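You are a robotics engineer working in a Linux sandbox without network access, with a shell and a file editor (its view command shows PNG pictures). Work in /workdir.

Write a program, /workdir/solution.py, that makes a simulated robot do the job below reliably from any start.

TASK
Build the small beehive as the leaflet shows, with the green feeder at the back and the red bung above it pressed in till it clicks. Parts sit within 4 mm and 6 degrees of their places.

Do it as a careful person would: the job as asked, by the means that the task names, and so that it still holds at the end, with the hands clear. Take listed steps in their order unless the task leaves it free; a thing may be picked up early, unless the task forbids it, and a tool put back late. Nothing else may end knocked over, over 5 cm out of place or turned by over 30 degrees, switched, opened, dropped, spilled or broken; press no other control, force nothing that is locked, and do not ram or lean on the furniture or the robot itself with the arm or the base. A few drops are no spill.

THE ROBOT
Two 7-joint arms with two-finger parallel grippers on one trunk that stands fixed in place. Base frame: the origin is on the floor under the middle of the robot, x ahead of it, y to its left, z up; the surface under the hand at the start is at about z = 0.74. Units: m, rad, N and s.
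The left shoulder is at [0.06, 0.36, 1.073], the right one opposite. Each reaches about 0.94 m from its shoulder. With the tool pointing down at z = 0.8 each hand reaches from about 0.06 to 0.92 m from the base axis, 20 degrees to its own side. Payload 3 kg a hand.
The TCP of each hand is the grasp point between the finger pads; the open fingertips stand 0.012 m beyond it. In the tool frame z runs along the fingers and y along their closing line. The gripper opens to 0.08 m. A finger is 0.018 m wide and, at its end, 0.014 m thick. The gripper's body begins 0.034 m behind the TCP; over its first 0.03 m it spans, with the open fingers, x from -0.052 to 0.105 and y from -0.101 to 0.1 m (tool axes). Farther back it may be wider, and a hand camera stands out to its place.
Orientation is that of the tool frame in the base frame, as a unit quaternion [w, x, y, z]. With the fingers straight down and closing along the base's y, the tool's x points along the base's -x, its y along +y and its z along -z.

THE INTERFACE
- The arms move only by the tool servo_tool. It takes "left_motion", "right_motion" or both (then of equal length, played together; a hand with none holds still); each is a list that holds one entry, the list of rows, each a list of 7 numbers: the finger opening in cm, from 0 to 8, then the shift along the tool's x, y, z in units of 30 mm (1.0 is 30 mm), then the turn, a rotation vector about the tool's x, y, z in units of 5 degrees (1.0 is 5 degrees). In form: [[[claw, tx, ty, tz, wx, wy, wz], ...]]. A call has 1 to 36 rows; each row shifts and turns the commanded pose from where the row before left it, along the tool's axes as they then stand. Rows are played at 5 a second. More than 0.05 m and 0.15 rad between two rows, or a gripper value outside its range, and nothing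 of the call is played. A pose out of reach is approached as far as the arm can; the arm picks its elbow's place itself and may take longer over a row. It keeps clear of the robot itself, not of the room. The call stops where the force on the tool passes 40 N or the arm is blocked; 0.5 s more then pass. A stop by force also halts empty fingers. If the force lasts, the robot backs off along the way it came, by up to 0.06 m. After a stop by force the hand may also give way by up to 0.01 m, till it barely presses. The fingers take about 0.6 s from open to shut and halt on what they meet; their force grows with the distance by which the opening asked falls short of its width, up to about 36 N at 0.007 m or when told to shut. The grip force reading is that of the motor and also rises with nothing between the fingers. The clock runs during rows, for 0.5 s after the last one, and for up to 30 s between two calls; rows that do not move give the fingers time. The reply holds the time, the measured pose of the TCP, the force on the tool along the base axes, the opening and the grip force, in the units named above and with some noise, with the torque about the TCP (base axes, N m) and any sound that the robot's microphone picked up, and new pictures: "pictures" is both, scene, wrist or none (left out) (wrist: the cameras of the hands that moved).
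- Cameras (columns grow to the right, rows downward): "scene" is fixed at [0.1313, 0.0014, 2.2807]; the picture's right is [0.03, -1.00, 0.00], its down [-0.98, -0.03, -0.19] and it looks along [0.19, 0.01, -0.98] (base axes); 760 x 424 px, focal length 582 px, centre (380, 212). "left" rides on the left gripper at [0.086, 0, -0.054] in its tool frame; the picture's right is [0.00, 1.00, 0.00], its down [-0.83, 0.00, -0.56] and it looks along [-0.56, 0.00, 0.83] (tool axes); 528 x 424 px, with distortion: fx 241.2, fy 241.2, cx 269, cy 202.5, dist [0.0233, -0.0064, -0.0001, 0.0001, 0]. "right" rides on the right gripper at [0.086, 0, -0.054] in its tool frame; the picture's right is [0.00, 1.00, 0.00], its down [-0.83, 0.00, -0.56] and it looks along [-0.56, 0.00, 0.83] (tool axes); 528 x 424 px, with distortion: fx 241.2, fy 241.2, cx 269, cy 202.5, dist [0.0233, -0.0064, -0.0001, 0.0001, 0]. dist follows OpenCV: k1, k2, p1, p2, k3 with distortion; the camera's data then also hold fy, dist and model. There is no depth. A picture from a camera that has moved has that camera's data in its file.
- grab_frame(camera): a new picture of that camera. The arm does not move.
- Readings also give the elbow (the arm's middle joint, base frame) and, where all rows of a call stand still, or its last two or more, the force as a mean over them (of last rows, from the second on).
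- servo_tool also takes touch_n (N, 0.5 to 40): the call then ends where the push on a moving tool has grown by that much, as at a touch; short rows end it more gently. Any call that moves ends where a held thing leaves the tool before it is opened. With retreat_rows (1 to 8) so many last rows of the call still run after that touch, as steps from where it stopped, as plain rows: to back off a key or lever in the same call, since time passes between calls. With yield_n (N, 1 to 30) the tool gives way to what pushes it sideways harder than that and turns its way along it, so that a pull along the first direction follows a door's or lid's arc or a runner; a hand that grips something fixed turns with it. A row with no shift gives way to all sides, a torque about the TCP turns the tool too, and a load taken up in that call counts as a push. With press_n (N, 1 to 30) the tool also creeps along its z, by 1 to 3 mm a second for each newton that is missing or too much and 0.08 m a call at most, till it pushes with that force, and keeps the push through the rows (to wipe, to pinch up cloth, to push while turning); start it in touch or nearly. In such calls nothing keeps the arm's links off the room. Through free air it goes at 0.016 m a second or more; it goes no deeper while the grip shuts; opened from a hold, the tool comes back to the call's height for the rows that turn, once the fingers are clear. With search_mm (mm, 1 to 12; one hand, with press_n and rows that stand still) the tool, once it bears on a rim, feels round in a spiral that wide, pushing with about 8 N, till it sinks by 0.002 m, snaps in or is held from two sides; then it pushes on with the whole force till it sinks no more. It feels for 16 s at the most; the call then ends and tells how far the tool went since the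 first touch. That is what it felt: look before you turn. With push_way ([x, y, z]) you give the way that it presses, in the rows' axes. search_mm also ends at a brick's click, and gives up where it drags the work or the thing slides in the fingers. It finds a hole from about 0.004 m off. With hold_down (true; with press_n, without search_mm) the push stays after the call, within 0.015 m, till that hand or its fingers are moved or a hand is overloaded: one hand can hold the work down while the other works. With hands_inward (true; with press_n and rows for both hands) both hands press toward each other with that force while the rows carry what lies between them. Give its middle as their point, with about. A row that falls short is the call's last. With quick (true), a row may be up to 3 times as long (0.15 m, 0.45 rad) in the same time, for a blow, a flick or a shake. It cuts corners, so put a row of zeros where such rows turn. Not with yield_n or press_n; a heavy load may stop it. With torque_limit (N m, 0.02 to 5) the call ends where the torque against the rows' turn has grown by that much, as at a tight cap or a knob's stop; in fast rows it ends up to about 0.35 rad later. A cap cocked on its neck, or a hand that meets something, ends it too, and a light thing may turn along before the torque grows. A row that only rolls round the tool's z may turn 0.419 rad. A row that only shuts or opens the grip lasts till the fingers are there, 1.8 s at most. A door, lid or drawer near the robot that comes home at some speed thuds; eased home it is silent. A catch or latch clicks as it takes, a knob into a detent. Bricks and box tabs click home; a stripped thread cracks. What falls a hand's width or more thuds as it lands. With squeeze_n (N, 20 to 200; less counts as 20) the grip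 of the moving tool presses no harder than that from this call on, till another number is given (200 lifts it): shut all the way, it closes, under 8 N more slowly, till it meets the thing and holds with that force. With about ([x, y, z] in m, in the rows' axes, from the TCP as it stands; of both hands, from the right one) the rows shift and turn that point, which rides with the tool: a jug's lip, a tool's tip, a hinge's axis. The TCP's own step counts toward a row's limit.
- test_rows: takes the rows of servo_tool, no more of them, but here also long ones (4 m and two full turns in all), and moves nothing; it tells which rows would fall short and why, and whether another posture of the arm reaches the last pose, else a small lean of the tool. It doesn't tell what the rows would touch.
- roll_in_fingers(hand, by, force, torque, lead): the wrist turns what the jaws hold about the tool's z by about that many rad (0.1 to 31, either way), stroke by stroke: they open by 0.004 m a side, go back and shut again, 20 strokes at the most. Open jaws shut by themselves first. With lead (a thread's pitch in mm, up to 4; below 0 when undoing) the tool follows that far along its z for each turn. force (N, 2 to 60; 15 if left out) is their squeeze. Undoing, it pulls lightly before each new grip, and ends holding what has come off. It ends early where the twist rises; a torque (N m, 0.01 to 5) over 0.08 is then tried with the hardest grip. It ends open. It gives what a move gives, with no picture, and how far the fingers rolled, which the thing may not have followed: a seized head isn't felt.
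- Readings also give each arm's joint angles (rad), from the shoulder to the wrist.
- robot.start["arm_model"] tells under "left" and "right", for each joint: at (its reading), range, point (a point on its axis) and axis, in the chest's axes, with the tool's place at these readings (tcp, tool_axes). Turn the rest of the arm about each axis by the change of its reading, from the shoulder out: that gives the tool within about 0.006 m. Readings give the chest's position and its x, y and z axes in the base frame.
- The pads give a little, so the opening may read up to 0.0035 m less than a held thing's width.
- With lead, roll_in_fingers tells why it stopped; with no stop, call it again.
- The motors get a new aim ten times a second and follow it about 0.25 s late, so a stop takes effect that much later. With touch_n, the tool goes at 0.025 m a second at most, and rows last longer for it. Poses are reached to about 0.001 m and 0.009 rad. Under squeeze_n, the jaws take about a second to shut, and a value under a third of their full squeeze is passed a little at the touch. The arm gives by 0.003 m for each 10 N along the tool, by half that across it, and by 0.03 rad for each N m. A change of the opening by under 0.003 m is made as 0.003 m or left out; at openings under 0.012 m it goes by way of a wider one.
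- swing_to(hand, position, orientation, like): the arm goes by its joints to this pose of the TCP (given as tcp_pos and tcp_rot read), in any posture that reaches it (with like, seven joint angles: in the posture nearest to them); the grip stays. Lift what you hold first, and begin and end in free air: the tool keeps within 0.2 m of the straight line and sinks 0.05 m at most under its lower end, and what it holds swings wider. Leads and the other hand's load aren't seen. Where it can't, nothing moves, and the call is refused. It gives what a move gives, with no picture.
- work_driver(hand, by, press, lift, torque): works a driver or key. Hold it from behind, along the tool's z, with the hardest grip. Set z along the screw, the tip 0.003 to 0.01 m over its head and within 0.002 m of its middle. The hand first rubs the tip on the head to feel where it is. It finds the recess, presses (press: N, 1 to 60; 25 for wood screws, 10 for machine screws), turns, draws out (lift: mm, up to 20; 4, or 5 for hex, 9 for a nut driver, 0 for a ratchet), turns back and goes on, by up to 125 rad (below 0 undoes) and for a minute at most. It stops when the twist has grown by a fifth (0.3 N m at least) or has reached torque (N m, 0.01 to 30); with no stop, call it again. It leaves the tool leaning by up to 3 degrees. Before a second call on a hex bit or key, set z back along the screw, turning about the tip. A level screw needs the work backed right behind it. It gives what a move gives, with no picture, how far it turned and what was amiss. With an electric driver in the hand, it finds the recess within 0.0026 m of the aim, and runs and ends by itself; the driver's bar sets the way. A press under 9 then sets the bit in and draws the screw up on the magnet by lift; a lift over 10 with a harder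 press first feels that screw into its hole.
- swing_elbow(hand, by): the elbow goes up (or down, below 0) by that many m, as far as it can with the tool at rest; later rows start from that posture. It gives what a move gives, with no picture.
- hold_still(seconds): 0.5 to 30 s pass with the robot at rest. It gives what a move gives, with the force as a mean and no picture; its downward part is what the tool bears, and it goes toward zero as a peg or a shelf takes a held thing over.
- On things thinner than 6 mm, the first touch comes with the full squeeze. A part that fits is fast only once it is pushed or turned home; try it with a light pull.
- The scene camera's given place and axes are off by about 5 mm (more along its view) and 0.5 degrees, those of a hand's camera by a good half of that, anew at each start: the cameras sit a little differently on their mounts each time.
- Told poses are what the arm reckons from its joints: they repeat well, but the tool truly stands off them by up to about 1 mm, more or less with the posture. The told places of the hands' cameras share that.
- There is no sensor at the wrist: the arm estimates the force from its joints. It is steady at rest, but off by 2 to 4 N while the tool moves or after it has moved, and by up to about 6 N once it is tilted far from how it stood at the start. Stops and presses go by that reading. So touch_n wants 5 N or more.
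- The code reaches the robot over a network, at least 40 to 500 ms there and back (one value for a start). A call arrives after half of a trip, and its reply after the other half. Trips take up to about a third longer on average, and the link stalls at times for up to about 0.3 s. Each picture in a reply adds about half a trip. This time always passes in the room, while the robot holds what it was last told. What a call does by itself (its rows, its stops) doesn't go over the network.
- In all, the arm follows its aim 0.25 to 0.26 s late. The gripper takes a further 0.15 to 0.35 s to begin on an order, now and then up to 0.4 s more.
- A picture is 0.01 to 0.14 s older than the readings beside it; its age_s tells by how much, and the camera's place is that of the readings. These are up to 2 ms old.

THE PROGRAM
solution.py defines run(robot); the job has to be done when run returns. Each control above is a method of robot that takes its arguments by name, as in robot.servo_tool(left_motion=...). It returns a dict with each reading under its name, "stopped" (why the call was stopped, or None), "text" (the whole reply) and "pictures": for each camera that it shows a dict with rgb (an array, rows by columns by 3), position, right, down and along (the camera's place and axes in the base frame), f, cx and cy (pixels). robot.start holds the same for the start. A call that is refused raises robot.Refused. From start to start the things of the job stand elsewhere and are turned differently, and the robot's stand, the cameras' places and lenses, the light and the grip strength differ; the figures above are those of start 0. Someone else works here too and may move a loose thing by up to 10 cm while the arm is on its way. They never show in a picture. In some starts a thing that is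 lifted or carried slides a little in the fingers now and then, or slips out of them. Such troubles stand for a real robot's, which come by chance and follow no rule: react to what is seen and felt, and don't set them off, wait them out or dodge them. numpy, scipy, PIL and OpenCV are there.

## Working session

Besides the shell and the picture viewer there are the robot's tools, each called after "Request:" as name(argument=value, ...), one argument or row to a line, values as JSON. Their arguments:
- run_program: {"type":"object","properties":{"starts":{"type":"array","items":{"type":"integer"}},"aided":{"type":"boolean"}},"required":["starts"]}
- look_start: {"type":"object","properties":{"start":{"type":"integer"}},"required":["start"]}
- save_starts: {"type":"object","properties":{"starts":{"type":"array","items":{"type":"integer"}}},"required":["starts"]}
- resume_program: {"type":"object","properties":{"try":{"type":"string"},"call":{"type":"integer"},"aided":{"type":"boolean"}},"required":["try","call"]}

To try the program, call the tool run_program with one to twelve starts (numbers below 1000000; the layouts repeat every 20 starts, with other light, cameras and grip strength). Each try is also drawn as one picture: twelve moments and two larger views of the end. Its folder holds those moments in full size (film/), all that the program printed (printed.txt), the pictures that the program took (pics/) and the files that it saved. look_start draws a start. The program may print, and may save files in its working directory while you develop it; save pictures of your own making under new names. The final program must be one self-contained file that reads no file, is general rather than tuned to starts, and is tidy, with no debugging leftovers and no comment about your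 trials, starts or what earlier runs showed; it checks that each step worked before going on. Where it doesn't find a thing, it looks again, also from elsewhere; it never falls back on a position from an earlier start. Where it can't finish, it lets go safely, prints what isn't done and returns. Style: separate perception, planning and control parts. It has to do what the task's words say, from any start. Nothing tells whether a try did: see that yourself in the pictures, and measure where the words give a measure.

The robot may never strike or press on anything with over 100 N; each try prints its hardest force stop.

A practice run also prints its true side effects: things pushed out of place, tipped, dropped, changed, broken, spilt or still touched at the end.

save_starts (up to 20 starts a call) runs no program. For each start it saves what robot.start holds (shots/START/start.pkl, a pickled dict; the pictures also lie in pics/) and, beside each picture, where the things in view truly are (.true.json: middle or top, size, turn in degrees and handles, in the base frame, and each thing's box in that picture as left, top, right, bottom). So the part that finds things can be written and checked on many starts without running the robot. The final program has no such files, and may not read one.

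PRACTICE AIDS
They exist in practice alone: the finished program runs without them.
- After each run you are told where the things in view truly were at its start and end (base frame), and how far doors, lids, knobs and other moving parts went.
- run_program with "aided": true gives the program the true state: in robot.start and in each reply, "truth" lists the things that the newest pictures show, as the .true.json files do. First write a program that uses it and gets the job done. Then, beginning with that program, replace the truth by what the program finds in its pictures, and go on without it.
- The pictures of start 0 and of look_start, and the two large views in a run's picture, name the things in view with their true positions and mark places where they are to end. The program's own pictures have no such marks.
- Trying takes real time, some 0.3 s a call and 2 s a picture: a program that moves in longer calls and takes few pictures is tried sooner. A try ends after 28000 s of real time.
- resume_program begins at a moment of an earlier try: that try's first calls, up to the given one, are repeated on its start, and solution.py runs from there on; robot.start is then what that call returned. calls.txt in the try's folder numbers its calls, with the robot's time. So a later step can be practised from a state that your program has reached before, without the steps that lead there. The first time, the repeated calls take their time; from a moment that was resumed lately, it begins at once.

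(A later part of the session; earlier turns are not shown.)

View /workdir/v/a.png

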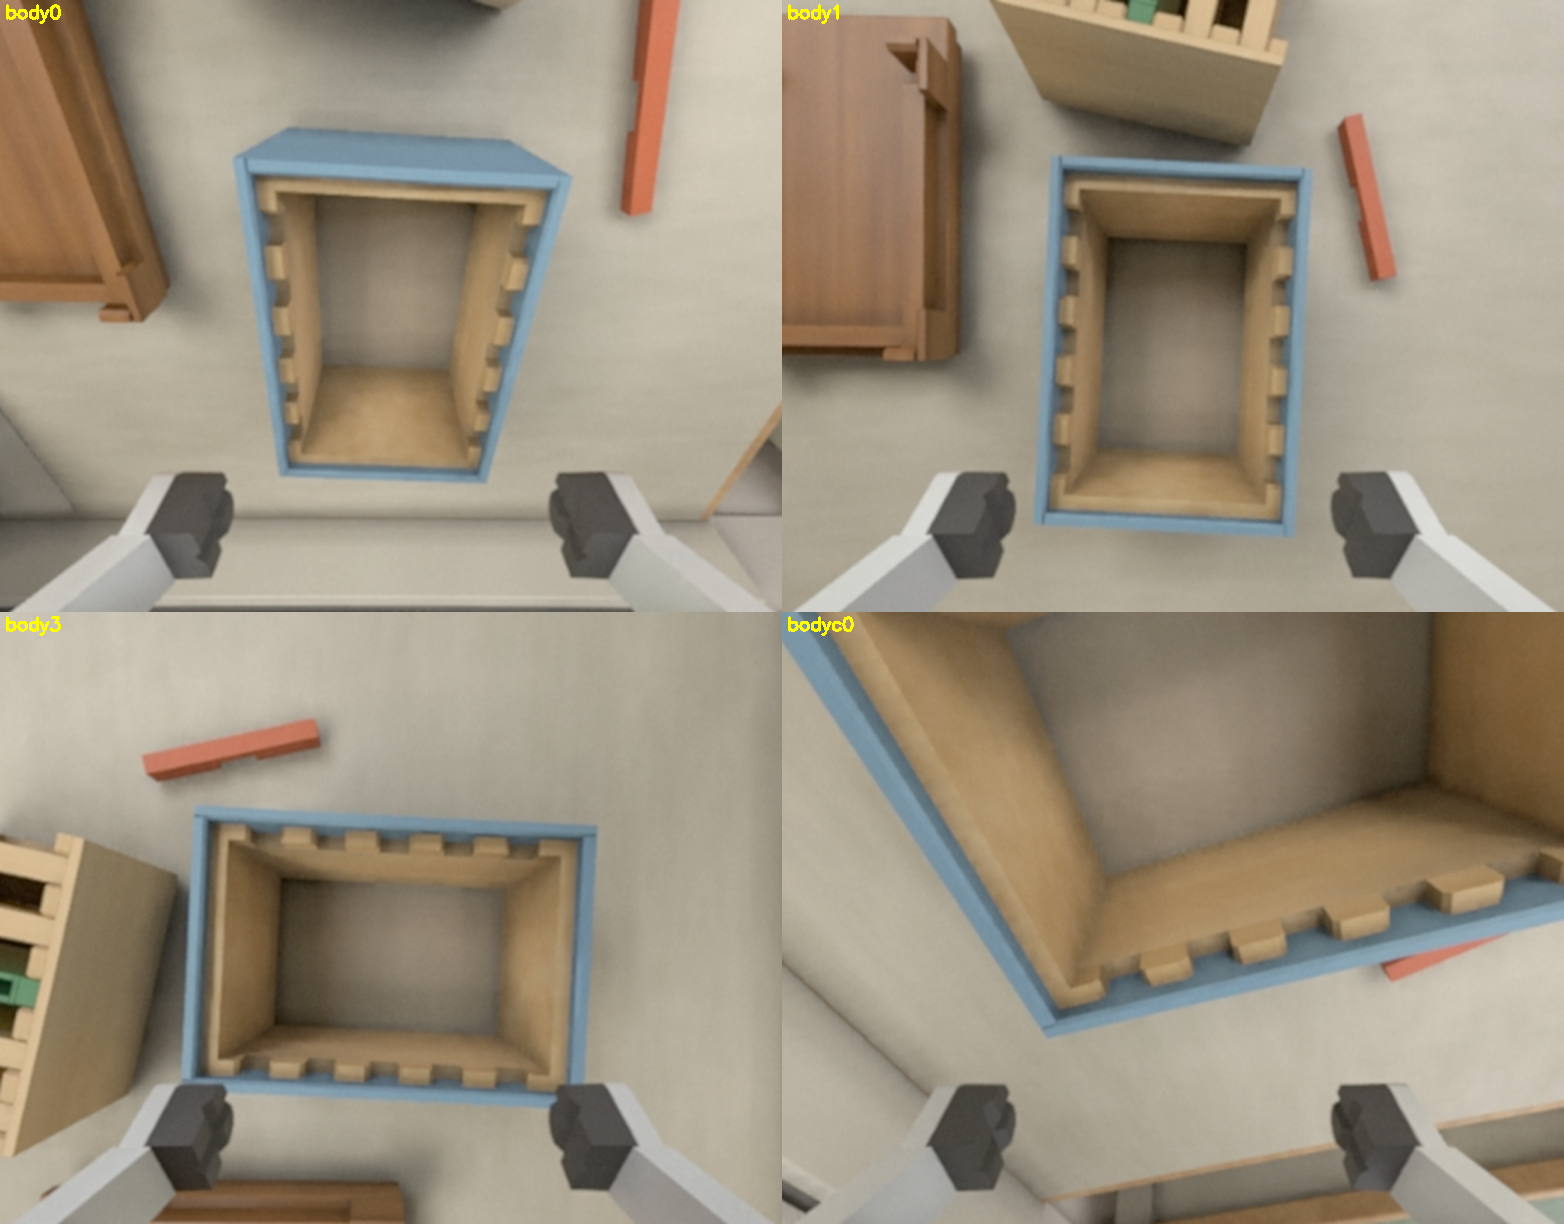

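View /workdir/v/b.png

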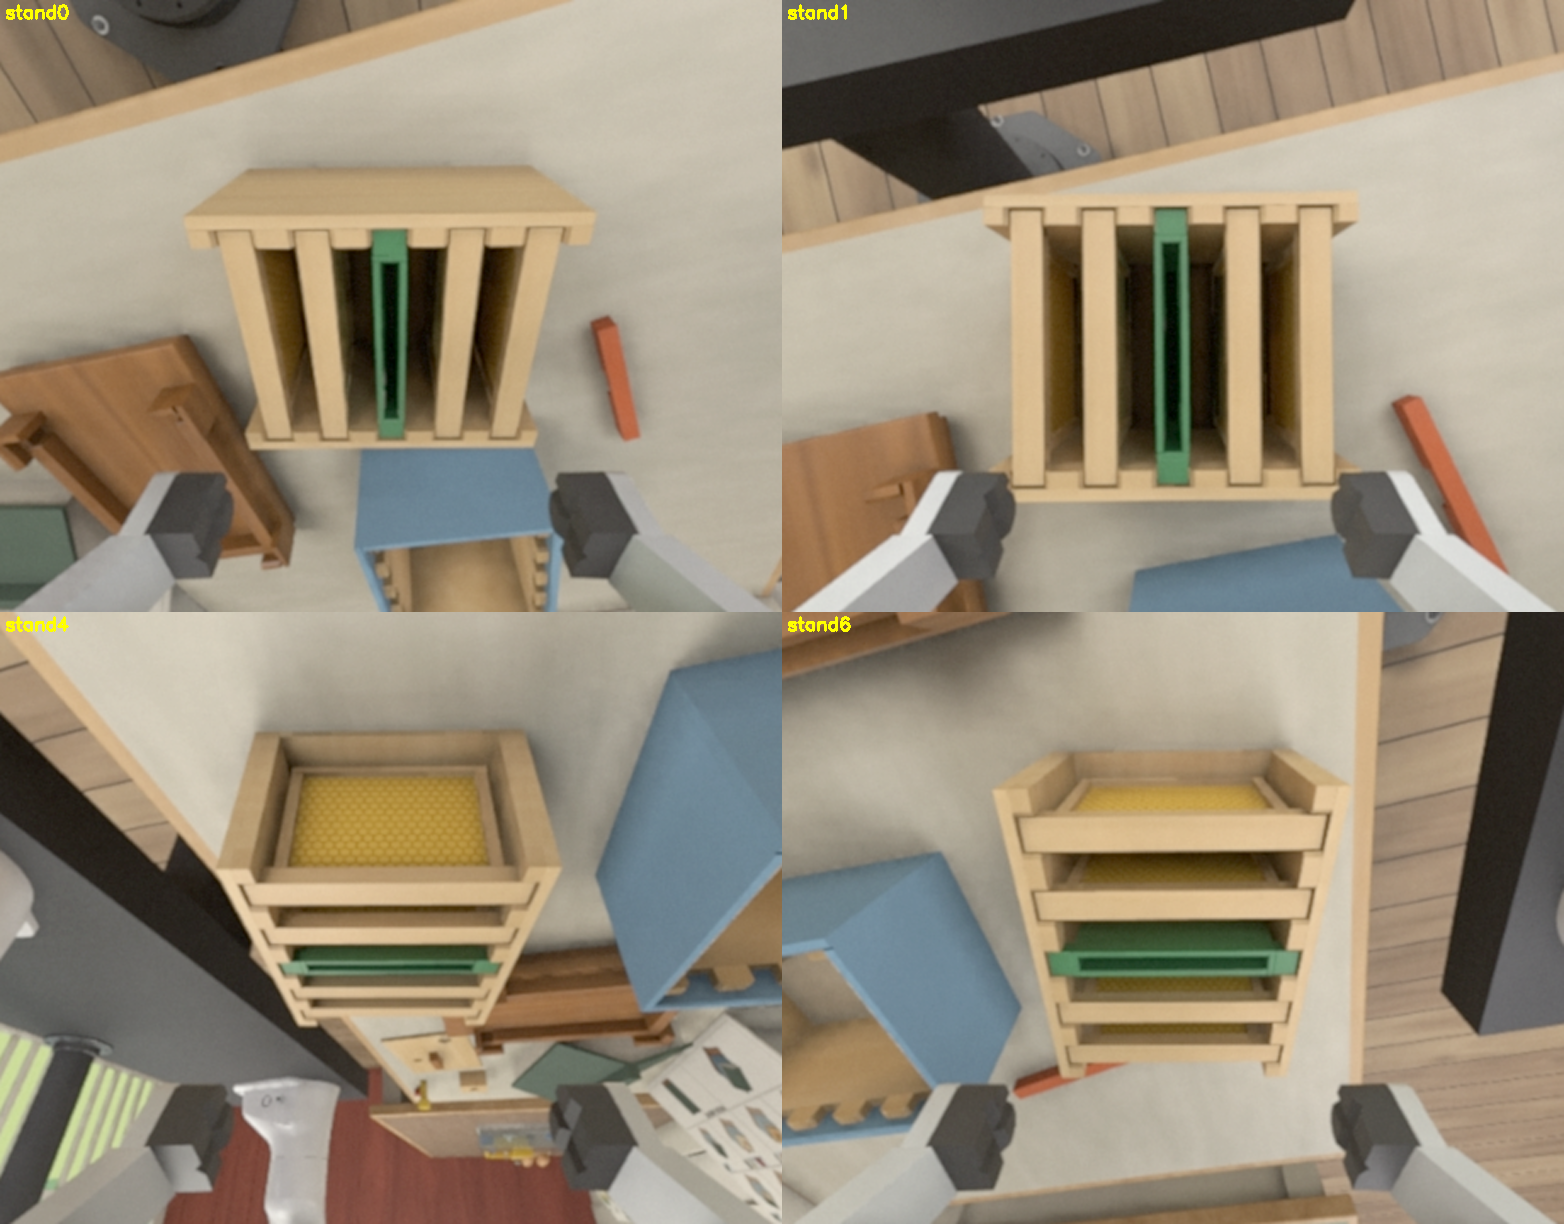

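View /workdir/v/c.png

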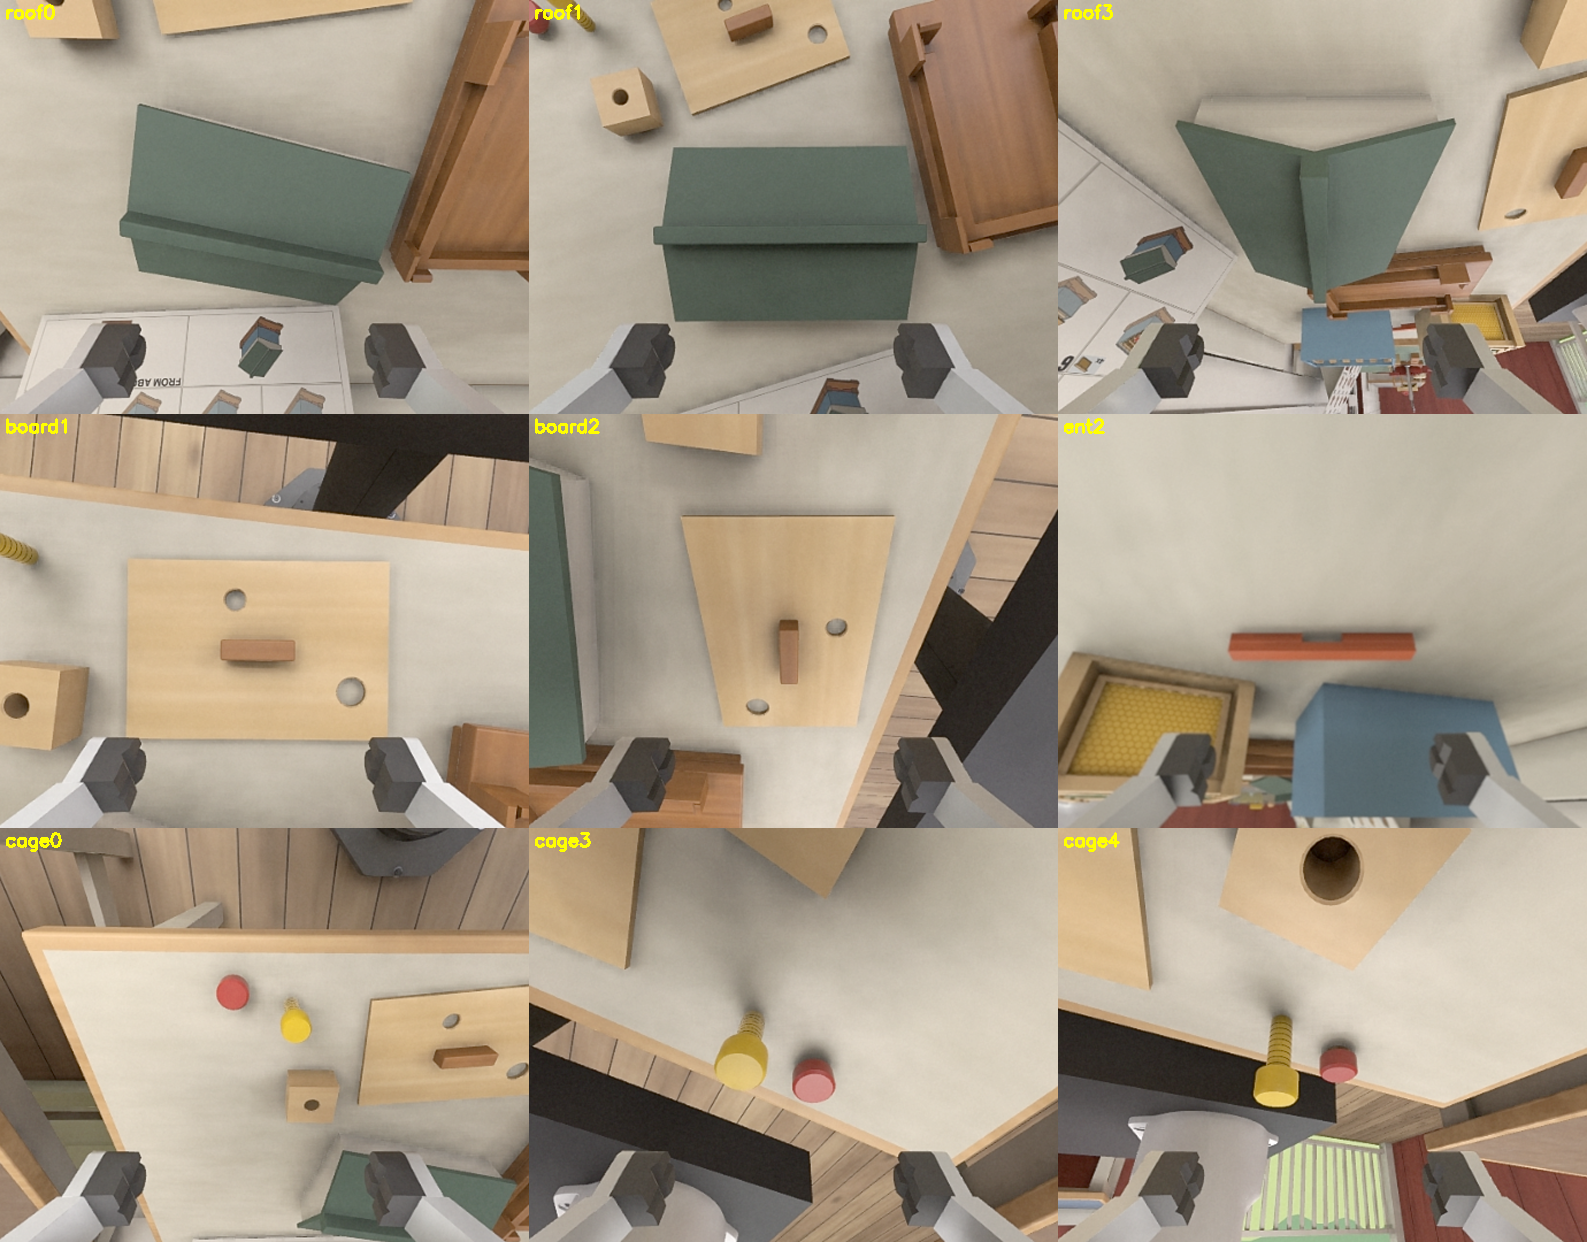

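```bash
cd /workdir; cat > dev/geo.py <<'E'
"""dev engine: convex-solid models, ray casting, edge fitting with free dimensions"""
import numpy as np, cv2, pickle
from scipy.spatial.transform import Rotation as Rot
from scipy.ndimage import map_coordinates
def q2R(q): return Rot.from_quat([q[1],q[2],q[3],q[0]]).as_matrix()
def T(p=(0,0,0),R=None):
    M=np.eye(4); M[:3,3]=p
    if R is not None: M[:3,:3]=R
    return M
def Rz(a): return Rot.from_euler('z',a,degrees=True).as_matrix()
def dT(v): return T(v[:3],Rot.from_rotvec(v[3:]).as_matrix())
def ap(M,P): return P@M[:3,:3].T+M[:3,3]
class Solid:
    def __init__(s,A,B,mat,round_=False):
        A=np.array(A,float)/1000;B=np.array(B,float)/1000;n=len(A); s.mat=mat; s.round=round_
        s.V=np.vstack([A,B]); c=s.V.mean(0)
        F=[list(range(n)),list(range(n,2*n))]+[[i,(i+1)%n,n+(i+1)%n,n+i] for i in range(n)]
        N=[]
        for f in F:
            P=s.V[f]; m=P.mean(0); k=np.cross(P-m,np.roll(P,-1,0)-m).sum(0); k/=np.linalg.norm(k)+1e-30
            if k@(m-c)<0:k=-k
            N.append([*k,k@m])
        s.N=np.array(N); s.F=F
        s.E=[(i,(i+1)%n) for i in range(n)]+[(n+i,n+(i+1)%n) for i in range(n)]+[(i,n+i) for i in range(n)]
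def prism(poly,axis,a,b,mat):
    f=lambda t:[[*p[:axis],t,*p[axis:]] for p in poly]
    return Solid(f(a),f(b),mat)
def box(x0,x1,y0,y1,z0,z1,mat): return prism([(x0,y0),(x1,y0),(x1,y1),(x0,y1)],2,z0,z1,mat)
def cyl(r0,r1,z0,z1,mat,x=0,y=0,n=32):
    a=np.arange(n)*2*np.pi/n
    return Solid([(x+r0*np.cos(t),y+r0*np.sin(t),z0) for t in a],[(x+r1*np.cos(t),y+r1*np.sin(t),z1) for t in a],mat,True)
def cast(solids,o,D):
    best=np.full(len(D),np.inf); sid=np.full(len(D),-1); nrm=np.zeros((len(D),3))
    for k,s in enumerate(solids):
        den=D@s.N[:,:3].T; num=s.N[:,3]-s.N[:,:3]@o
        with np.errstate(all='ignore'): t=num/den
        ti=np.where(den<0,t,-np.inf); f=ti.argmax(1); t0=ti.max(1); t1=np.where(den>0,t,np.inf).min(1)
        h=(t0<t1)&(t0>0)&(t0<best-1e-7)
        best[h]=t0[h]; sid[h]=k; nrm[h]=s.N[f[h],:3]
    return best,sid,nrm
class View:
    def __init__(s,pic,tcp=None,hand=None):
        s.rgb=pic['rgb']; s.f=pic['f']; s.c=np.array([pic['cx'],pic['cy']]); s.k=np.array(pic.get('dist',[0]*5),float)
        R=np.array([pic['right'],pic['down'],pic['along']]).T; u,_,v=np.linalg.svd(R)
        s.M=T(pic['position'],u@v); s.hand=hand; s.tcp=T(*tcp) if tcp else None
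        s.img=cv2.GaussianBlur(s.rgb.astype(np.float32),(0,0),0.7); s.mask=np.ones(s.rgb.shape[:2],bool)
    def proj(s,Pc):
        x=Pc[:,:2]/np.maximum(Pc[:,2:],1e-4); r=np.minimum((x**2).sum(1,keepdims=True),4)
        return x*(1+s.k[0]*r+s.k[1]*r*r)*s.f+s.c+PIX
    def rays(s,uv):
        d=(uv-s.c-PIX)/s.f; x=d.copy()
        for _ in range(4):
            r=(x**2).sum(1,keepdims=True); x=d/(1+s.k[0]*r+s.k[1]*r*r)
        return np.c_[x,np.ones(len(x))]
PIX=np.zeros(2)
def samples(solids,step=0.003):
    I=[];t=[];off=0;own=[]
    for k,s in enumerate(solids):
        for a,b in s.E:
            L=np.linalg.norm(s.V[a]-s.V[b]); n=int(L/step) if not s.round else max(1,int(L/step))
            for i in range(n): I.append((off+a,off+b)); t.append((i+.5)/n); own.append(k)
        off+=len(s.V)
    return np.array(I),np.array(t)[:,None],np.array(own)
def points(solids,S):
    V=np.vstack([s.V for s in solids]); return V[S[0][:,0]]*(1-S[1])+V[S[0][:,1]]*S[1], V[S[0][:,1]]-V[S[0][:,0]]
def visible(v,C,solids,S,others=(),gap=1.5):
    """C: part->camera"""
    P,D=points(solids,S); uv=v.proj(ap(C,P)); d=v.proj(ap(C,P+D/np.linalg.norm(D,axis=1,keepdims=True)*1e-4))-uv
    ln=np.linalg.norm(d,axis=1,keepdims=True); d/=ln+1e-12; n=np.c_[-d[:,1],d[:,0]]
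    Z=ap(C,P)[:,2]; H,W=v.mask.shape
    ok=(Z>0.02)&(uv[:,0]>6)&(uv[:,0]<W-7)&(uv[:,1]>6)&(uv[:,1]<H-7)&(ln[:,0]>0.2*1e-4*v.f/np.maximum(Z,.01))
    idx=np.where(ok)[0]; idx=idx[v.mask[uv[idx,1].round().astype(int),uv[idx,0].round().astype(int)]]
    Ci=np.linalg.inv(C); o=Ci[:3,3]
    def side(e): return cast(solids,o,v.rays(uv[idx]+e*n[idx])@Ci[:3,:3].T)
    (ta,sa,na),(tb,sb,nb)=side(-.03),side(.03)
    z=Z[idx]; near=(np.abs(ta-z)<3e-4)|(np.abs(tb-z)<3e-4); front=(np.minimum(ta,tb)>z-6e-4)
    mats=np.array([s.mat for s in solids]+['bg'])
    with np.errstate(all='ignore'): diff=((na*nb).sum(1)<0.9)|(np.abs(ta-tb)>0.002)|(mats[sa]!=mats[sb])
    g=near&front&diff
    if gap:
        (tc,sc,nc),(td,sd,nd)=side(-gap),side(gap)
        with np.errstate(all='ignore'):
            g&=((sc<0)&(sa<0)|((nc*na).sum(1)>0.9)&(mats[sc]==mats[sa]))&((sd<0)&(sb<0)|((nd*nb).sum(1)>0.9)&(mats[sd]==mats[sb]))
    for so,Co in others:
        Oi=np.linalg.inv(Co); g&=cast(so,Oi[:3,3],v.rays(uv[idx])@Oi[:3,:3].T)[0]>z-0.001
    return idx[g],uv[idx[g]],n[idx[g]],(mats[sa]!=mats[sb])[g]
def search(v,uv,n,R):
    s=np.arange(-R-1,R+1.01,0.5); d=np.c_[n[:,1],-n[:,0]]
    pr=0
    for e in(-1.2,0,1.2):
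        Q=(uv[:,None]+n[:,None]*s[None,:,None]+d[:,None]*e).astype(np.float32)
        pr=pr+cv2.remap(v.img,Q[...,0],Q[...,1],cv2.INTER_CUBIC,borderMode=cv2.BORDER_REPLICATE)/3
    g=np.linalg.norm(pr[:,2:]-pr[:,:-2],axis=2); s=s[1:-1]
    pk=(g[:,1:-1]>=g[:,:-2])&(g[:,1:-1]>g[:,2:]); sc=np.where(pk,np.sqrt(g[:,1:-1])*np.exp(-.5*(s[1:-1]/(0.7*R))**2),0)
    j=sc.argmax(1)+1; i=np.arange(len(j)); a,b,c=g[i,j-1],g[i,j],g[i,j+1]
    off=s[j]+0.25*(a-c)/np.minimum(a-2*b+c,-1e-6)
    return off,np.where(sc.max(1)>0,b,0)
def fingermask(v):
    m=np.ones(v.rgb.shape[:2],np.uint8)
    pl=np.array([(0,400),(100,315),(128,268),(178,268),(186,300),(175,348),(145,352),(60,424),(0,424)])
    cv2.fillPoly(m,[pl],0); cv2.fillPoly(m,[np.c_[540-pl[:,0],pl[:,1]]],0); m[385:]=0
    v.mask=m>0
def load(path,hand):
    d=pickle.load(open(path,'rb')); v=View(d['pic'],d['tcp'],hand); fingermask(v); v.name=path.split('/')[-1][:-4]; return v
def overlay(v,items,sc=3,crop=None):
    im=np.clip(255*(v.rgb[...,::-1]/255.)**0.7,0,255).astype(np.uint8); im=cv2.resize(im,None,fx=sc,fy=sc,interpolation=cv2.INTER_CUBIC)
    U=[]
    for solids,C in items:
        S=samples(solids,0.0015); _,uv,_,_=visible(v,C,solids,S,gap=0); U.append(uv)
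        for p in uv: cv2.circle(im,tuple(((p+.5)*sc-.5).round().astype(int)),1,(0,255,0),-1)
    return im,np.vstack(U)
E
cat > dev/models.py <<'E'
from geo import *
def floor(d):
    W,y0,y1,zb,zr=d['W'],d['y0'],d['y1'],d['zb'],d['zr']; cy=d['cy']; m='brown'
    S=[box(-W,W,y0,y1,d['zf'],zb,m), box(-d['ri'],d['ri'],cy+d['bi'],cy+d['bo'],zb,zr,m)]
    for s in(-1,1):
        S.append(box(s*d['fi'],s*d['fo'],y0+1,y1-1,0,d['zf'],m))
        S.append(box(s*d['ri'],s*d['ro'],d['ry'],cy+d['bo'],zb,zr,m))
        S.append(box(s*d['si'],s*d['ro'],cy-d['bo'],d['ry'],zb,d['sz'],m))
        for e in(-1,1):
            S.append(prism([(s*d['gi'],zb),(s*d['go'],zb),(s*d['go'],d['gz']),(s*d['gt'],d['gz']),(s*d['gi'],d['gc'])],1,cy+e*d['gy0'],cy+e*d['gy1'],m))
            S.append(prism([(cy+e*d['hi'],zb),(cy+e*d['ho'],zb),(cy+e*d['ho'],d['gz']),(cy+e*d['ht'],d['gz']),(cy+e*d['hi'],d['gc'])],0,s*d['hx0'],s*d['hx1'],m))
    return S
FLOOR=dict(W=80,y0=-127.5,y1=127.5,zf=8,zb=20,zr=37,cy=17.5,ri=57.5,ro=71.5,bi=87,bo=101,ry=-68,si=65.5,sz=35,fi=50,fo=78,gi=72.5,go=80,gt=78,gz=55,gc=48,gy0=75,gy1=109,hi=102,ho=109.5,ht=107.5,hx0=50,hx1=74)
def body(d):
    W,L,H=d['W'],d['L'],d['H']; S=[]
    for s in(-1,1):
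        S.append(prism([(s*d['wi'],0),(s*W,0),(s*W,H),(s*d['wt'],H),(s*d['wi'],d['zc'])],1,-L,L,'blue'))
        S.append(prism([(s*d['li'],0),(s*L,0),(s*L,H),(s*d['lt'],H),(s*d['li'],d['zc'])],0,-W,W,'blue'))
        S.append(box(s*d['xi'],s*d['wi'],-d['li'],d['li'],0,d['zn'],'pine'))
        S.append(box(-d['wi'],d['wi'],s*d['yi'],s*d['li'],0,d['ze'],'pine'))
        for k in range(6):
            a=(k-3)*d['p'];b=a+d['p']
            lo=[(a+d['nw'],d['zn']),(a+d['nw'],d['zk']),(a+d['nt'],d['zt'])] if k else [(-d['li'],d['zn']),(-d['li'],d['zt'])]
            hi=[(b-d['nt'],d['zt']),(b-d['nw'],d['zk']),(b-d['nw'],d['zn'])] if k<5 else [(d['li'],d['zt']),(d['li'],d['zn'])]
            S.append(prism(lo+hi,0,s*d['xi'],s*d['wi'],'pine'))
    return S
BODY=dict(W=71.5,L=101,H=113,wi=65.5,wt=68,li=95,lt=97.5,zc=107,xi=57,yi=89,zn=90,ze=102,p=34,nw=8.3,nt=11,zk=97,zt=102)
def frame(d,y=0,z=0,mat='pine'):
    H=d['fH']
    return [box(-d['fL'],d['fL'],y-d['fw'],y+d['fw'],z+H-d['ft'],z+H,mat),box(-d['fx'],d['fx'],y-d['fy'],y+d['fy'],z,z+H-d['ft'],mat)]
def stand(d):
    S=[box(-d['W'],d['W'],-d['L'],d['L'],0,d['zb'],'pine')]
    for s in(-1,1):
        S.append(box(s*d['wi'],s*d['W'],-d['L'],d['L'],0,d['H'],'pine'))
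        S.append(box(s*d['xi'],s*d['wi'],-d['L'],d['L'],0,d['zn'],'pine'))
        for k in range(6):
            a=(k-3)*d['p'];b=a+d['p']
            S.append(box(s*d['xi'],s*d['wi'],a+d['nw'] if k else -d['L'],b-d['nw'] if k<5 else d['L'],d['zn'],d['zt'],'pine'))
    for k in range(5): S+=frame(d,(k-2)*d['p'],d['fz'],'green' if k==2 else 'pine')
    return S
STAND=dict(W=71.5,L=87,H=98,zb=5,wi=65.5,xi=57,zn=86,zt=96,p=34,nw=8.3,fH=86,fL=64.5,fw=7.5,ft=10,fx=52,fy=6,fz=10)
def entrance(d):
    return [box(-d['L'],d['L'],-d['w'],d['w'],d['zn'],d['H'],'red')]+[box(s*d['n'],s*d['L'],-d['w'],d['w'],0,d['zn'],'red') for s in(-1,1)]
ENT=dict(L=64.5,w=7,H=15.5,zn=6,n=14)
def roof(d):
    S=[box(-d['r'],d['r'],-d['rL'],d['rL'],d['zr']-8,d['H'],'slate'),prism([(-d['sw'],0),(d['sw'],0),(d['sw'],d['sz']),(0,d['zr']-6),(-d['sw'],d['sz'])],1,-d['sl'],d['sl'],'white')]
    for s in(-1,1): S.append(prism([(0,d['zr']),(s*d['W'],d['ze']),(s*d['W2'],d['ze']-d['t']),(0,d['zr']-d['t'])],1,-d['L'],d['L'],'slate'))
    return S
ROOF=dict(r=7,rL=116,H=83,zr=66,W=87,W2=86,ze=38,t=4,L=116,sw=79,sl=108,sz=36)
def board(d):
    return [box(-d['W'],d['W'],-d['L'],d['L'],0,d['t'],'pine'),box(-d['hw'],d['hw'],-d['hl'],d['hl'],d['t'],d['H'],'brown'),
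      cyl(d['r1'],d['r1'],d['t']-1,d['t']+.01,'hole',d['x1'],d['y1']),cyl(d['r2'],d['r2'],d['t']-1,d['t']+.01,'hole',d['x2'],d['y2'])]
BOARD=dict(W=64.5,L=94,t=5,hw=7,hl=24,H=23,r1=11,x1=30,y1=68,r2=8,x2=-36,y2=-17)
def cage(d): return [cyl(d['r'],d['r'],0,d['zs'],'yellow'),cyl(d['R'],d['R'],d['zs'],d['zc'],'yellow'),cyl(d['R'],d['Rt'],d['zc'],d['H'],'yellow')]
CAGE=dict(r=6.5,R=12,Rt=11,zs=39,zc=53,H=55)
def bung(d): return [cyl(d['r'],d['r'],0,d['zs'],'red'),cyl(d['R'],d['R'],d['zs'],d['zc'],'red'),cyl(d['R'],d['Rt'],d['zc'],d['H'],'red')]
BUNG=dict(r=10.5,R=14,Rt=13,zs=6,zc=18,H=20)
def block(d): return [box(-d['W'],d['W'],-d['W'],d['W'],0,d['H'],'pine')]
BLOCK=dict(W=25,H=30)
E
cat > dev/dims.py <<'E'
import sys,glob; sys.path.insert(0,'dev')
from models import *
import geo
parts={'floor':[floor,FLOOR,[0.53,0.045,-91.]],'body':[body,BODY,[0.649,0.293,-93.]],'stand':[stand,STAND,[0.398,0.287,-13.]],'ent':[entrance,ENT,[0.533,0.448,-167.]],
 'roof':[roof,ROOF,[0.598,-0.191,166.]],'board':[board,BOARD,[0.368,-0.178,6.]],'cage':[cage,CAGE,[0.319,-0.351,0.]],'bung':[bung,BUNG,[0.304,-0.403,0.]],'block':[block,BLOCK,[0.42,-0.325,0.]]}
views=[load(p,'right' if any(k in p for k in('roof','board','cage')) else 'left') for p in sorted(glob.glob('runs/004_start3/*.pkl'))]
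FIX={'floor':['y1'],'stand':['fH']}
X={};P0={};SG={}
def add(k,v,s): X[k]=v;P0[k]=v;SG[k]=s
for n,(f,d,p) in parts.items():
    for k,v in d.items(): add((n,k),float(v),0.001 if k in FIX.get(n,()) else 3)
    add((n,'_x'),p[0]*1000,.5);add((n,'_y'),p[1]*1000,.5);add((n,'_a'),p[2],.5)
for h in('left','right'):
    for i in range(6): add((h,i),0.,3 if i<3 else 5)
for v in views:
    for i in range(6): add((v.name,i),0.,.3 if i<3 else .7)
def solids(n,X): return parts[n][0]({k:X[n,k] for k in parts[n][1]})
def pose(n,X): return T([X[n,'_x']/1000,X[n,'_y']/1000,0.74],Rz(X[n,'_a']))
def cam(v,X): return v.M@dT(np.array([X[v.hand,i]+X[v.name,i] for i in range(6)])/1000)
def solve(R,free):
    keys=list(X); ix={k:i for i,k in enumerate(keys)}; H=np.zeros((len(keys),)*2); g=np.zeros(len(keys))
    SO={n:solids(n,X) for n in parts}; st=[]
    for n in parts:
        S=samples(SO[n]); P=points(SO[n],S)[0]; Pw=ap(pose(n,X),P); pk=[k for k in keys if k[0]==n and (free or k[1][0]=='_')]; dP=[]
        for k in pk:
            Y=dict(X);Y[k]+=.01; dP.append(ap(pose(n,Y),points(solids(n,Y),S)[0]))
        rr=[]
        for v in views:
            Ci=np.linalg.inv(cam(v,X)); C=Ci@pose(n,X)
            if np.linalg.norm(C[:3,3])>0.42: continue
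            idx,uv,nn,sil=visible(v,C,SO[n],S,[(SO[m],Ci@pose(m,X)) for m in parts if m!=n],gap=1.2)
            if len(idx)<5: continue
            off,s=search(v,uv,nn,R); w=np.clip(s/12,0,1)**2/(1+(off/(0.2*R))**2)**2*0.15
            J=[((v.proj(ap(Ci,q[idx]))-uv)*nn).sum(1)/.01 for q in dP]; ks=list(pk)
            for i in range(6):
                Y=dict(X);Y[v.hand,i]+=.01; j=((v.proj(ap(np.linalg.inv(cam(v,Y)),Pw[idx]))-uv)*nn).sum(1)/.01
                J+=[j,j]; ks+=[(v.hand,i),(v.name,i)]
            J=np.array(J).T; I=[ix[k] for k in ks]; H[np.ix_(I,I)]+=J.T@(J*w[:,None]); g[I]+=J.T@(w*off); rr.append(off[s>8])
        st.append('%s %.2f'%(n,np.median(np.abs(np.concatenate(rr)))))
    for k in keys: H[ix[k],ix[k]]+=1/SG[k]**2; g[ix[k]]+=(P0[k]-X[k])/SG[k]**2
    dx=np.linalg.solve(H,g)
    for k in keys: X[k]+=dx[ix[k]]
    print(R,st,flush=True); return dict(zip(keys,np.sqrt(np.diag(np.linalg.inv(H)))))
if __name__=='__main__':
    for R,fr in [(7,0),(6,0),(5,0),(4,0),(4,1),(4,1),(4,1),(3,1),(3,1),(3,1),(3,1),(2.5,1),(2.5,1),(2,1),(2,1)]: sd=solve(R,fr)
    for n in list(parts)+['left','right']: print(n,' '.join('%s=%.1f%s'%(k[1],X[k],'?' if sd[k]>1 else '') for k in X if k[0]==n))
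    print(np.std([[X[v.name,i] for i in range(6)] for v in views],0))
    pickle.dump(X,open('dev/X.pkl','wb'))
E
time python3 dev/dims.py
```

```text
7 ['floor 2.36', 'body 1.65', 'stand 1.46', 'ent 1.12', 'roof 2.03', 'board 1.87', 'cage 2.76', 'bung 2.38', 'block 2.47']
6 ['floor 2.09', 'body 1.40', 'stand 1.01', 'ent 0.58', 'roof 1.54', 'board 1.36', 'cage 2.40', 'bung 1.88', 'block 2.01']
5 ['floor 1.83', 'body 1.16', 'stand 0.66', 'ent 0.37', 'roof 1.35', 'board 1.02', 'cage 1.92', 'bung 1.43', 'block 1.70']
4 ['floor 1.63', 'body 0.92', 'stand 0.46', 'ent 0.24', 'roof 1.16', 'board 0.77', 'cage 1.59', 'bung 1.10', 'block 1.38']
4 ['floor 1.61', 'body 0.81', 'stand 0.38', 'ent 0.20', 'roof 1.08', 'board 0.70', 'cage 1.43', 'bung 0.96', 'block 1.17']
4 ['floor 1.45', 'body 0.50', 'stand 0.27', 'ent 0.15', 'roof 0.85', 'board 0.50', 'cage 1.16', 'bung 0.85', 'block 0.95']
4 ['floor 1.32', 'body 0.39', 'stand 0.22', 'ent 0.14', 'roof 0.59', 'board 0.40', 'cage 0.94', 'bung 0.78', 'block 0.66']
3 ['floor 1.05', 'body 0.31', 'stand 0.21', 'ent 0.13', 'roof 0.46', 'board 0.29', 'cage 0.71', 'bung 0.54', 'block 0.47']
3 ['floor 0.96', 'body 0.29', 'stand 0.20', 'ent 0.13', 'roof 0.41', 'board 0.25', 'cage 0.67', 'bung 0.48', 'block 0.39']
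3 ['floor 0.89', 'body 0.27', 'stand 0.20', 'ent 0.13', 'roof 0.35', 'board 0.23', 'cage 0.65', 'bung 0.45', 'block 0.29']
3 ['floor 0.85', 'body 0.26', 'stand 0.20', 'ent 0.13', 'roof 0.29', 'board 0.22', 'cage 0.59', 'bung 0.43', 'block 0.23']
2.5 ['floor 0.68', 'body 0.25', 'stand 0.20', 'ent 0.12', 'roof 0.21', 'board 0.21', 'cage 0.53', 'bung 0.41', 'block 0.20']
2.5 ['floor 0.54', 'body 0.24', 'stand 0.20', 'ent 0.12', 'roof 0.18', 'board 0.21', 'cage 0.51', 'bung 0.39', 'block 0.19']
2 ['floor 0.39', 'body 0.23', 'stand 0.19', 'ent 0.12', 'roof 0.17', 'board 0.20', 'cage 0.49', 'bung 0.30', 'block 0.19']
2 ['floor 0.34', 'body 0.22', 'stand 0.20', 'ent 0.13', 'roof 0.17', 'board 0.21', 'cage 0.51', 'bung 0.33', 'block 0.20']
floor W=80.4 y0=-128.6 y1=127.5 zf=9.6 zb=22.3 zr=43.7 cy=17.8 ri=57.6 ro=71.8 bi=87.1 bo=100.9 ry=-68.0 si=66.0 sz=34.6 fi=50.0? fo=76.1 gi=72.6 go=80.1 gt=79.4? gz=55.2 gc=51.6 gy0=75.2 gy1=109.9 hi=102.1 ho=110.0 ht=108.4? hx0=52.1 hx1=73.0 _x=529.9 _y=45.3 _a=-90.8
body W=71.5 L=101.0 H=113.3 wi=65.7 wt=66.3 li=95.1 lt=96.2 zc=107.0? xi=57.7 yi=87.0 zn=92.9 ze=104.9 p=34.0 nw=8.0 nt=10.0 zk=98.2? zt=104.6 _x=649.3 _y=293.6 _a=-92.8
stand W=71.4 L=86.8 H=98.0 zb=5.0 wi=65.6 xi=57.3 zn=85.9? zt=98.1 p=33.9 nw=8.4 fH=86.0 fL=64.0 fw=7.6 ft=9.3 fx=52.5 fy=5.9 fz=10.2 _x=398.2 _y=287.7 _a=-12.6
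ent L=64.5 w=6.9 H=15.3 zn=8.2 n=14.3 _x=532.9 _y=448.4 _a=-167.3
roof r=7.6 rL=115.5 H=82.0 zr=67.6 W=87.2 W2=86.6 ze=39.0 t=5.6 L=116.2 sw=80.0 sl=110.1 sz=36.0? _x=598.1 _y=-190.9 _a=166.2
board W=64.8 L=94.4 t=5.5 hw=6.5 hl=24.6 H=22.3 r1=10.6 x1=30.1 y1=68.4 r2=8.0 x2=-36.1 y2=-17.2 _x=367.9 _y=-178.4 _a=5.8
cage r=6.7 R=11.6 Rt=10.6 zs=37.7 zc=52.9? H=55.2 _x=318.8 _y=-351.2 _a=0.0
bung r=9.4? R=13.9 Rt=13.5 zs=6.3? zc=18.0? H=19.2 _x=304.0 _y=-403.1 _a=-0.0
block W=25.1 H=29.9 _x=419.7 _y=-325.6 _a=0.1
left 0=-0.2 1=-1.2 2=1.7 3=2.4 4=-0.5 5=1.7
right 0=3.1 1=-0.8 2=2.1 3=2.0 4=0.4 5=0.5
[0.09693702 0.16992254 0.09046643 0.22616817 0.16381929 0.09382601]
real	1m22.792s
user	1m49.458s
sys	0m0.760s
```

```bash
cd /workdir; cat > dev/ov.py <<'E'
import sys; sys.path.insert(0,'dev')
from dims import *
X=pickle.load(open('dev/X.pkl','rb'))
def ov(name,n,size=(780,600),ctr=None,sc=None):
    v=[v for v in views if v.name==name][0]; C=np.linalg.inv(cam(v,X))@pose(n,X); so=solids(n,X)
    if ctr is None:
        _,U=overlay(v,[(so,C)],1); lo,hi=U.min(0),U.max(0); c=(lo+hi)/2; sc=min(size[0]/(hi-lo+14)[0],size[1]/(hi-lo+14)[1])
    else: c=v.proj(ap(C,np.array([ctr])/1000))[0]
    im,_=overlay(v,[(so,C)],sc)
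    im=cv2.getRectSubPix(im,size,tuple(map(float,c*sc))); cv2.putText(im,name,(5,18),0,.6,(0,255,255),2); return im
if __name__=='__main__':
    ims=eval(sys.argv[2]); cols=int(sys.argv[1])
    cv2.imwrite('v/a.png',np.vstack([np.hstack(ims[i:i+cols]) for i in range(0,len(ims),cols)]))
E
python3 dev/ov.py 2 "[ov('floord0','floor',ctr=(65,-70,40),sc=7),ov('floorc0','floor',ctr=(65,-70,40),sc=8),ov('floor2','floor'),ov('body1','floor',ctr=(-70,0,30),sc=3)]"
```

```text
(no output)
```

View /workdir/v/a.png

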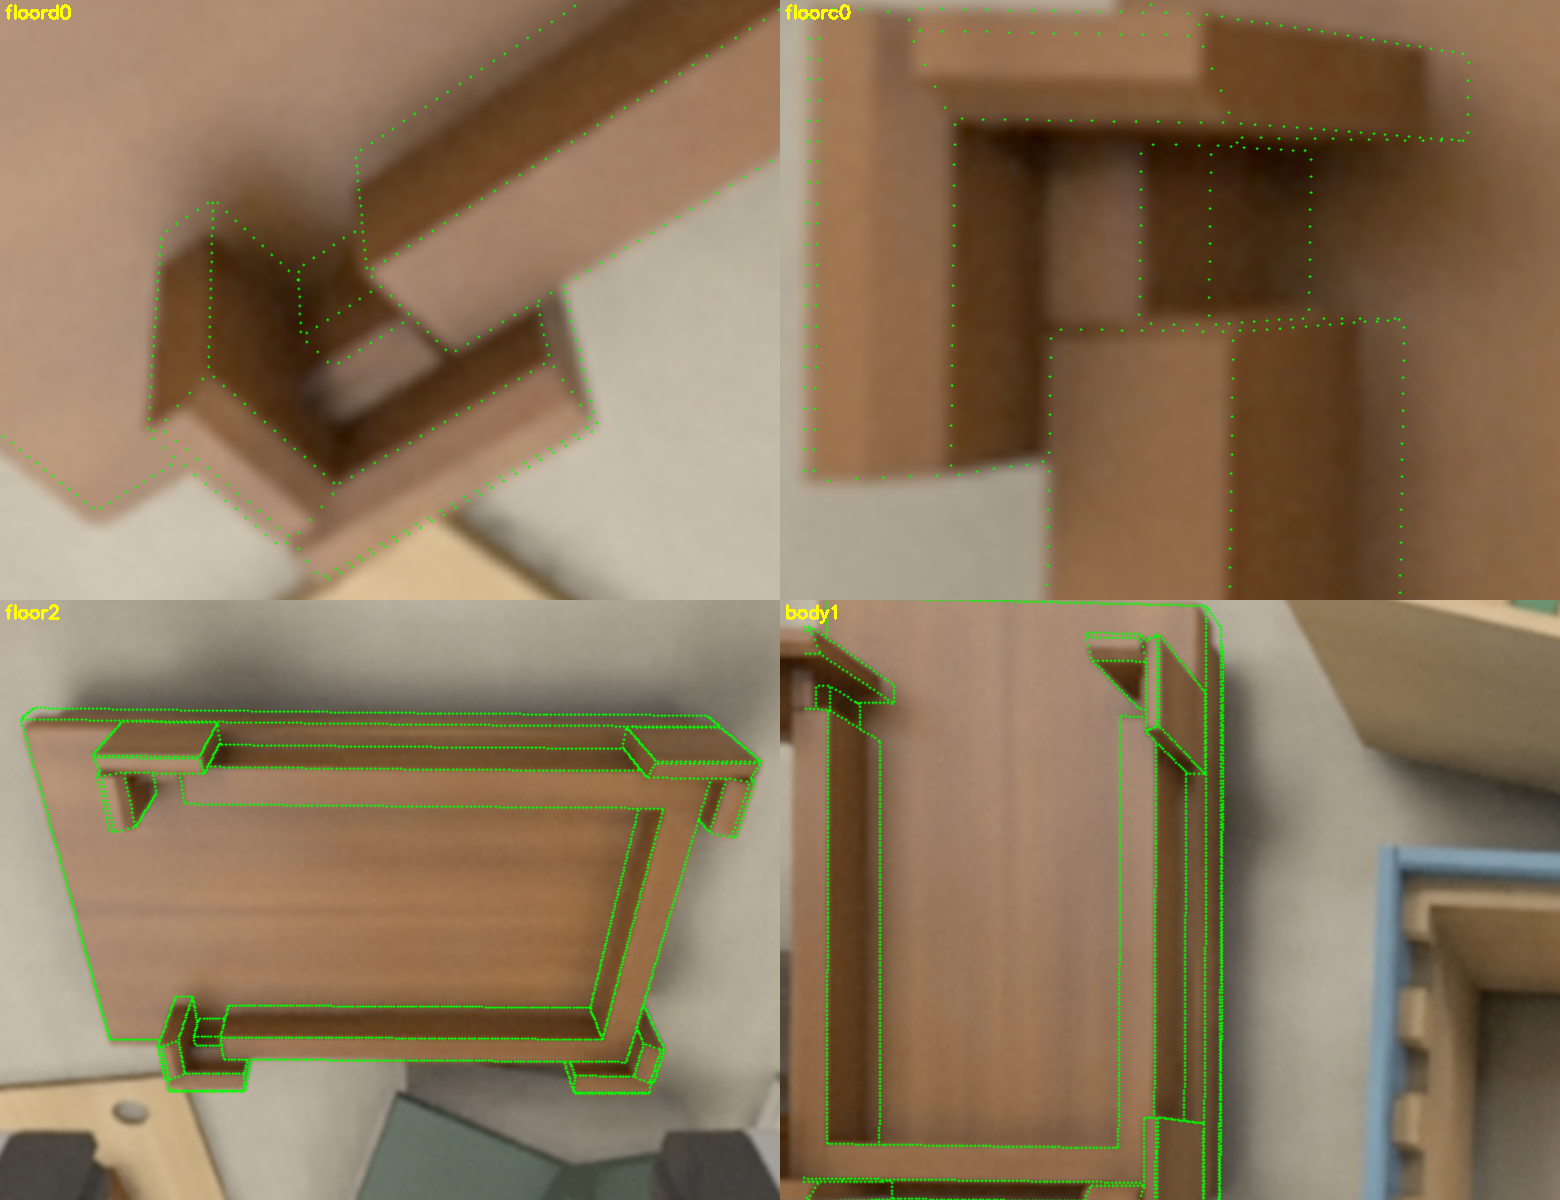

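```bash
cd /workdir; python3 - <<'E'
import re
s=open('dev/models.py').read()
s=re.sub(r"FLOOR=dict.*","FLOOR=dict(W=80,y0=-127.5,y1=127.5,zf=14,zb=28,zr=44,cy=17.8,ri=57.5,ro=71.5,bi=87,bo=101,ry=-68,si=65.5,sz=42,fi=50,fo=78,gi=72.3,go=80,gt=75.5,gz=55,gc=51,gy0=75,gy1=110,hi=102,ho=110,ht=105,hx0=52,hx1=74)",s)
s=re.sub(r"BODY=dict.*","BODY=dict(W=71.5,L=101,H=113,wi=65.5,wt=67.5,li=95,lt=97,zc=110,xi=57.5,yi=87,zn=93,ze=105,p=34,nw=8.2,nt=10.5,zk=101,zt=105)",s)
s=re.sub(r"CAGE=dict.*","CAGE=dict(r=6.5,R=12,Rt=10.5,zs=38,zc=53,H=55)",s)
s=re.sub(r"BUNG=dict.*","BUNG=dict(r=10,R=14,Rt=12.5,zs=5,zc=18,H=20)",s)
s=s.replace("zn=6,n=14","zn=8,n=14").replace("zr=66,W=87,W2=86,ze=38,t=4,L=116,sw=79,sl=108","zr=67.6,W=87,W2=86,ze=39,t=5.5,L=116,sw=80,sl=110")
open('dev/models.py','w').write(s)
s=open('dev/dims.py').read()
s=s.replace("for v in views:\n    for i in range(6): add((v.name","X.update({('left',0):-.2,('left',1):-1.2,('left',2):1.7,('left',3):2.4,('right',0):3.1,('right',1):-.8,('right',2):2.1,('right',3):2.})\nfor v in views:\n    for i in range(6): add((v.name")
s=s.replace("[(7,0),(6,0),(5,0),(4,0),(4,1),(4,1),(4,1),(3,1),(3,1),(3,1),(3,1),(2.5,1),(2.5,1),(2,1),(2,1)]","[(4,0),(4,0),(3,1),(3,1),(3,1),(3,1),(2.5,1),(2.5,1),(2,1),(2,1),(2,1),(2,1)]")
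open('dev/dims.py','w').write(s)
E
python3 dev/dims.py | tail -13; python3 dev/ov.py 3 "[ov('floord0','floor',(520,420),ctr=(65,-70,40),sc=5),ov('floorc0','floor',(520,420),ctr=(65,-70,40),sc=6),ov('bodyc0','body',(520,420),ctr=(-62,70,100),sc=4),ov('bodyc1','body',(520,420),ctr=(-62,70,100),sc=5),ov('stand6','stand',(520,420),ctr=(55,60,90),sc=5),ov('roof3','roof',(520,420)),ov('cage4','cage',(520,420)),ov('cage4','bung',(520,420)),ov('board2','board',(520,420),ctr=(20,60,5),sc=7)]"
```

```text
2 ['floor 0.19', 'body 0.18', 'stand 0.20', 'ent 0.12', 'roof 0.15', 'board 0.21', 'cage 0.51', 'bung 0.34', 'block 0.22']
floor W=79.9 y0=-126.7 y1=127.5 zf=14.5 zb=27.8 zr=44.0 cy=17.8 ri=57.5 ro=71.7 bi=87.0 bo=101.0 ry=-68.0 si=65.6 sz=42.3 fi=50.1? fo=76.3 gi=72.6 go=80.1 gt=75.6 gz=55.1 gc=51.9 gy0=75.2 gy1=109.9 hi=102.0 ho=110.0 ht=105.0 hx0=52.1 hx1=72.7 _x=529.9 _y=45.3 _a=-90.8
body W=71.5 L=101.0 H=113.4 wi=65.5 wt=66.9 li=95.0 lt=96.2 zc=111.8 xi=57.5 yi=86.8 zn=93.4 ze=105.4 p=34.0 nw=7.9 nt=9.9 zk=103.3 zt=105.3 _x=649.4 _y=293.6 _a=-92.8
stand W=71.4 L=86.8 H=98.1 zb=5.0 wi=65.6 xi=57.3 zn=85.9? zt=98.2 p=33.9 nw=8.4 fH=86.0 fL=64.0 fw=7.6 ft=9.3 fx=52.5 fy=5.9 fz=10.2 _x=398.2 _y=287.7 _a=-12.6
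ent L=64.5 w=6.9 H=15.4 zn=8.3 n=14.3 _x=533.0 _y=448.4 _a=-167.3
roof r=7.7 rL=115.5 H=81.8 zr=67.6 W=86.9 W2=87.1 ze=39.6 t=5.7 L=116.3 sw=80.2 sl=110.2 sz=36.0? _x=598.2 _y=-190.9 _a=166.2
board W=64.8 L=94.3 t=5.6 hw=6.6 hl=24.6 H=22.4 r1=10.7 x1=30.1 y1=68.3 r2=8.1 x2=-36.1 y2=-17.2 _x=367.9 _y=-178.2 _a=5.8
cage r=6.6 R=11.8 Rt=10.6 zs=38.0 zc=52.7? H=55.3 _x=319.0 _y=-351.3 _a=0.0
bung r=9.3? R=14.0 Rt=11.9 zs=6.1 zc=18.4 H=20.2 _x=304.0 _y=-403.4 _a=0.0
block W=25.1 H=30.0 _x=419.8 _y=-325.6 _a=0.1
left 0=-0.2 1=-1.1 2=1.6 3=2.5 4=-0.6 5=1.8
right 0=3.3 1=-0.9 2=2.0 3=1.7 4=0.1 5=0.7
[0.11017727 0.19217028 0.11180167 0.24215013 0.18933161 0.09456936]
```

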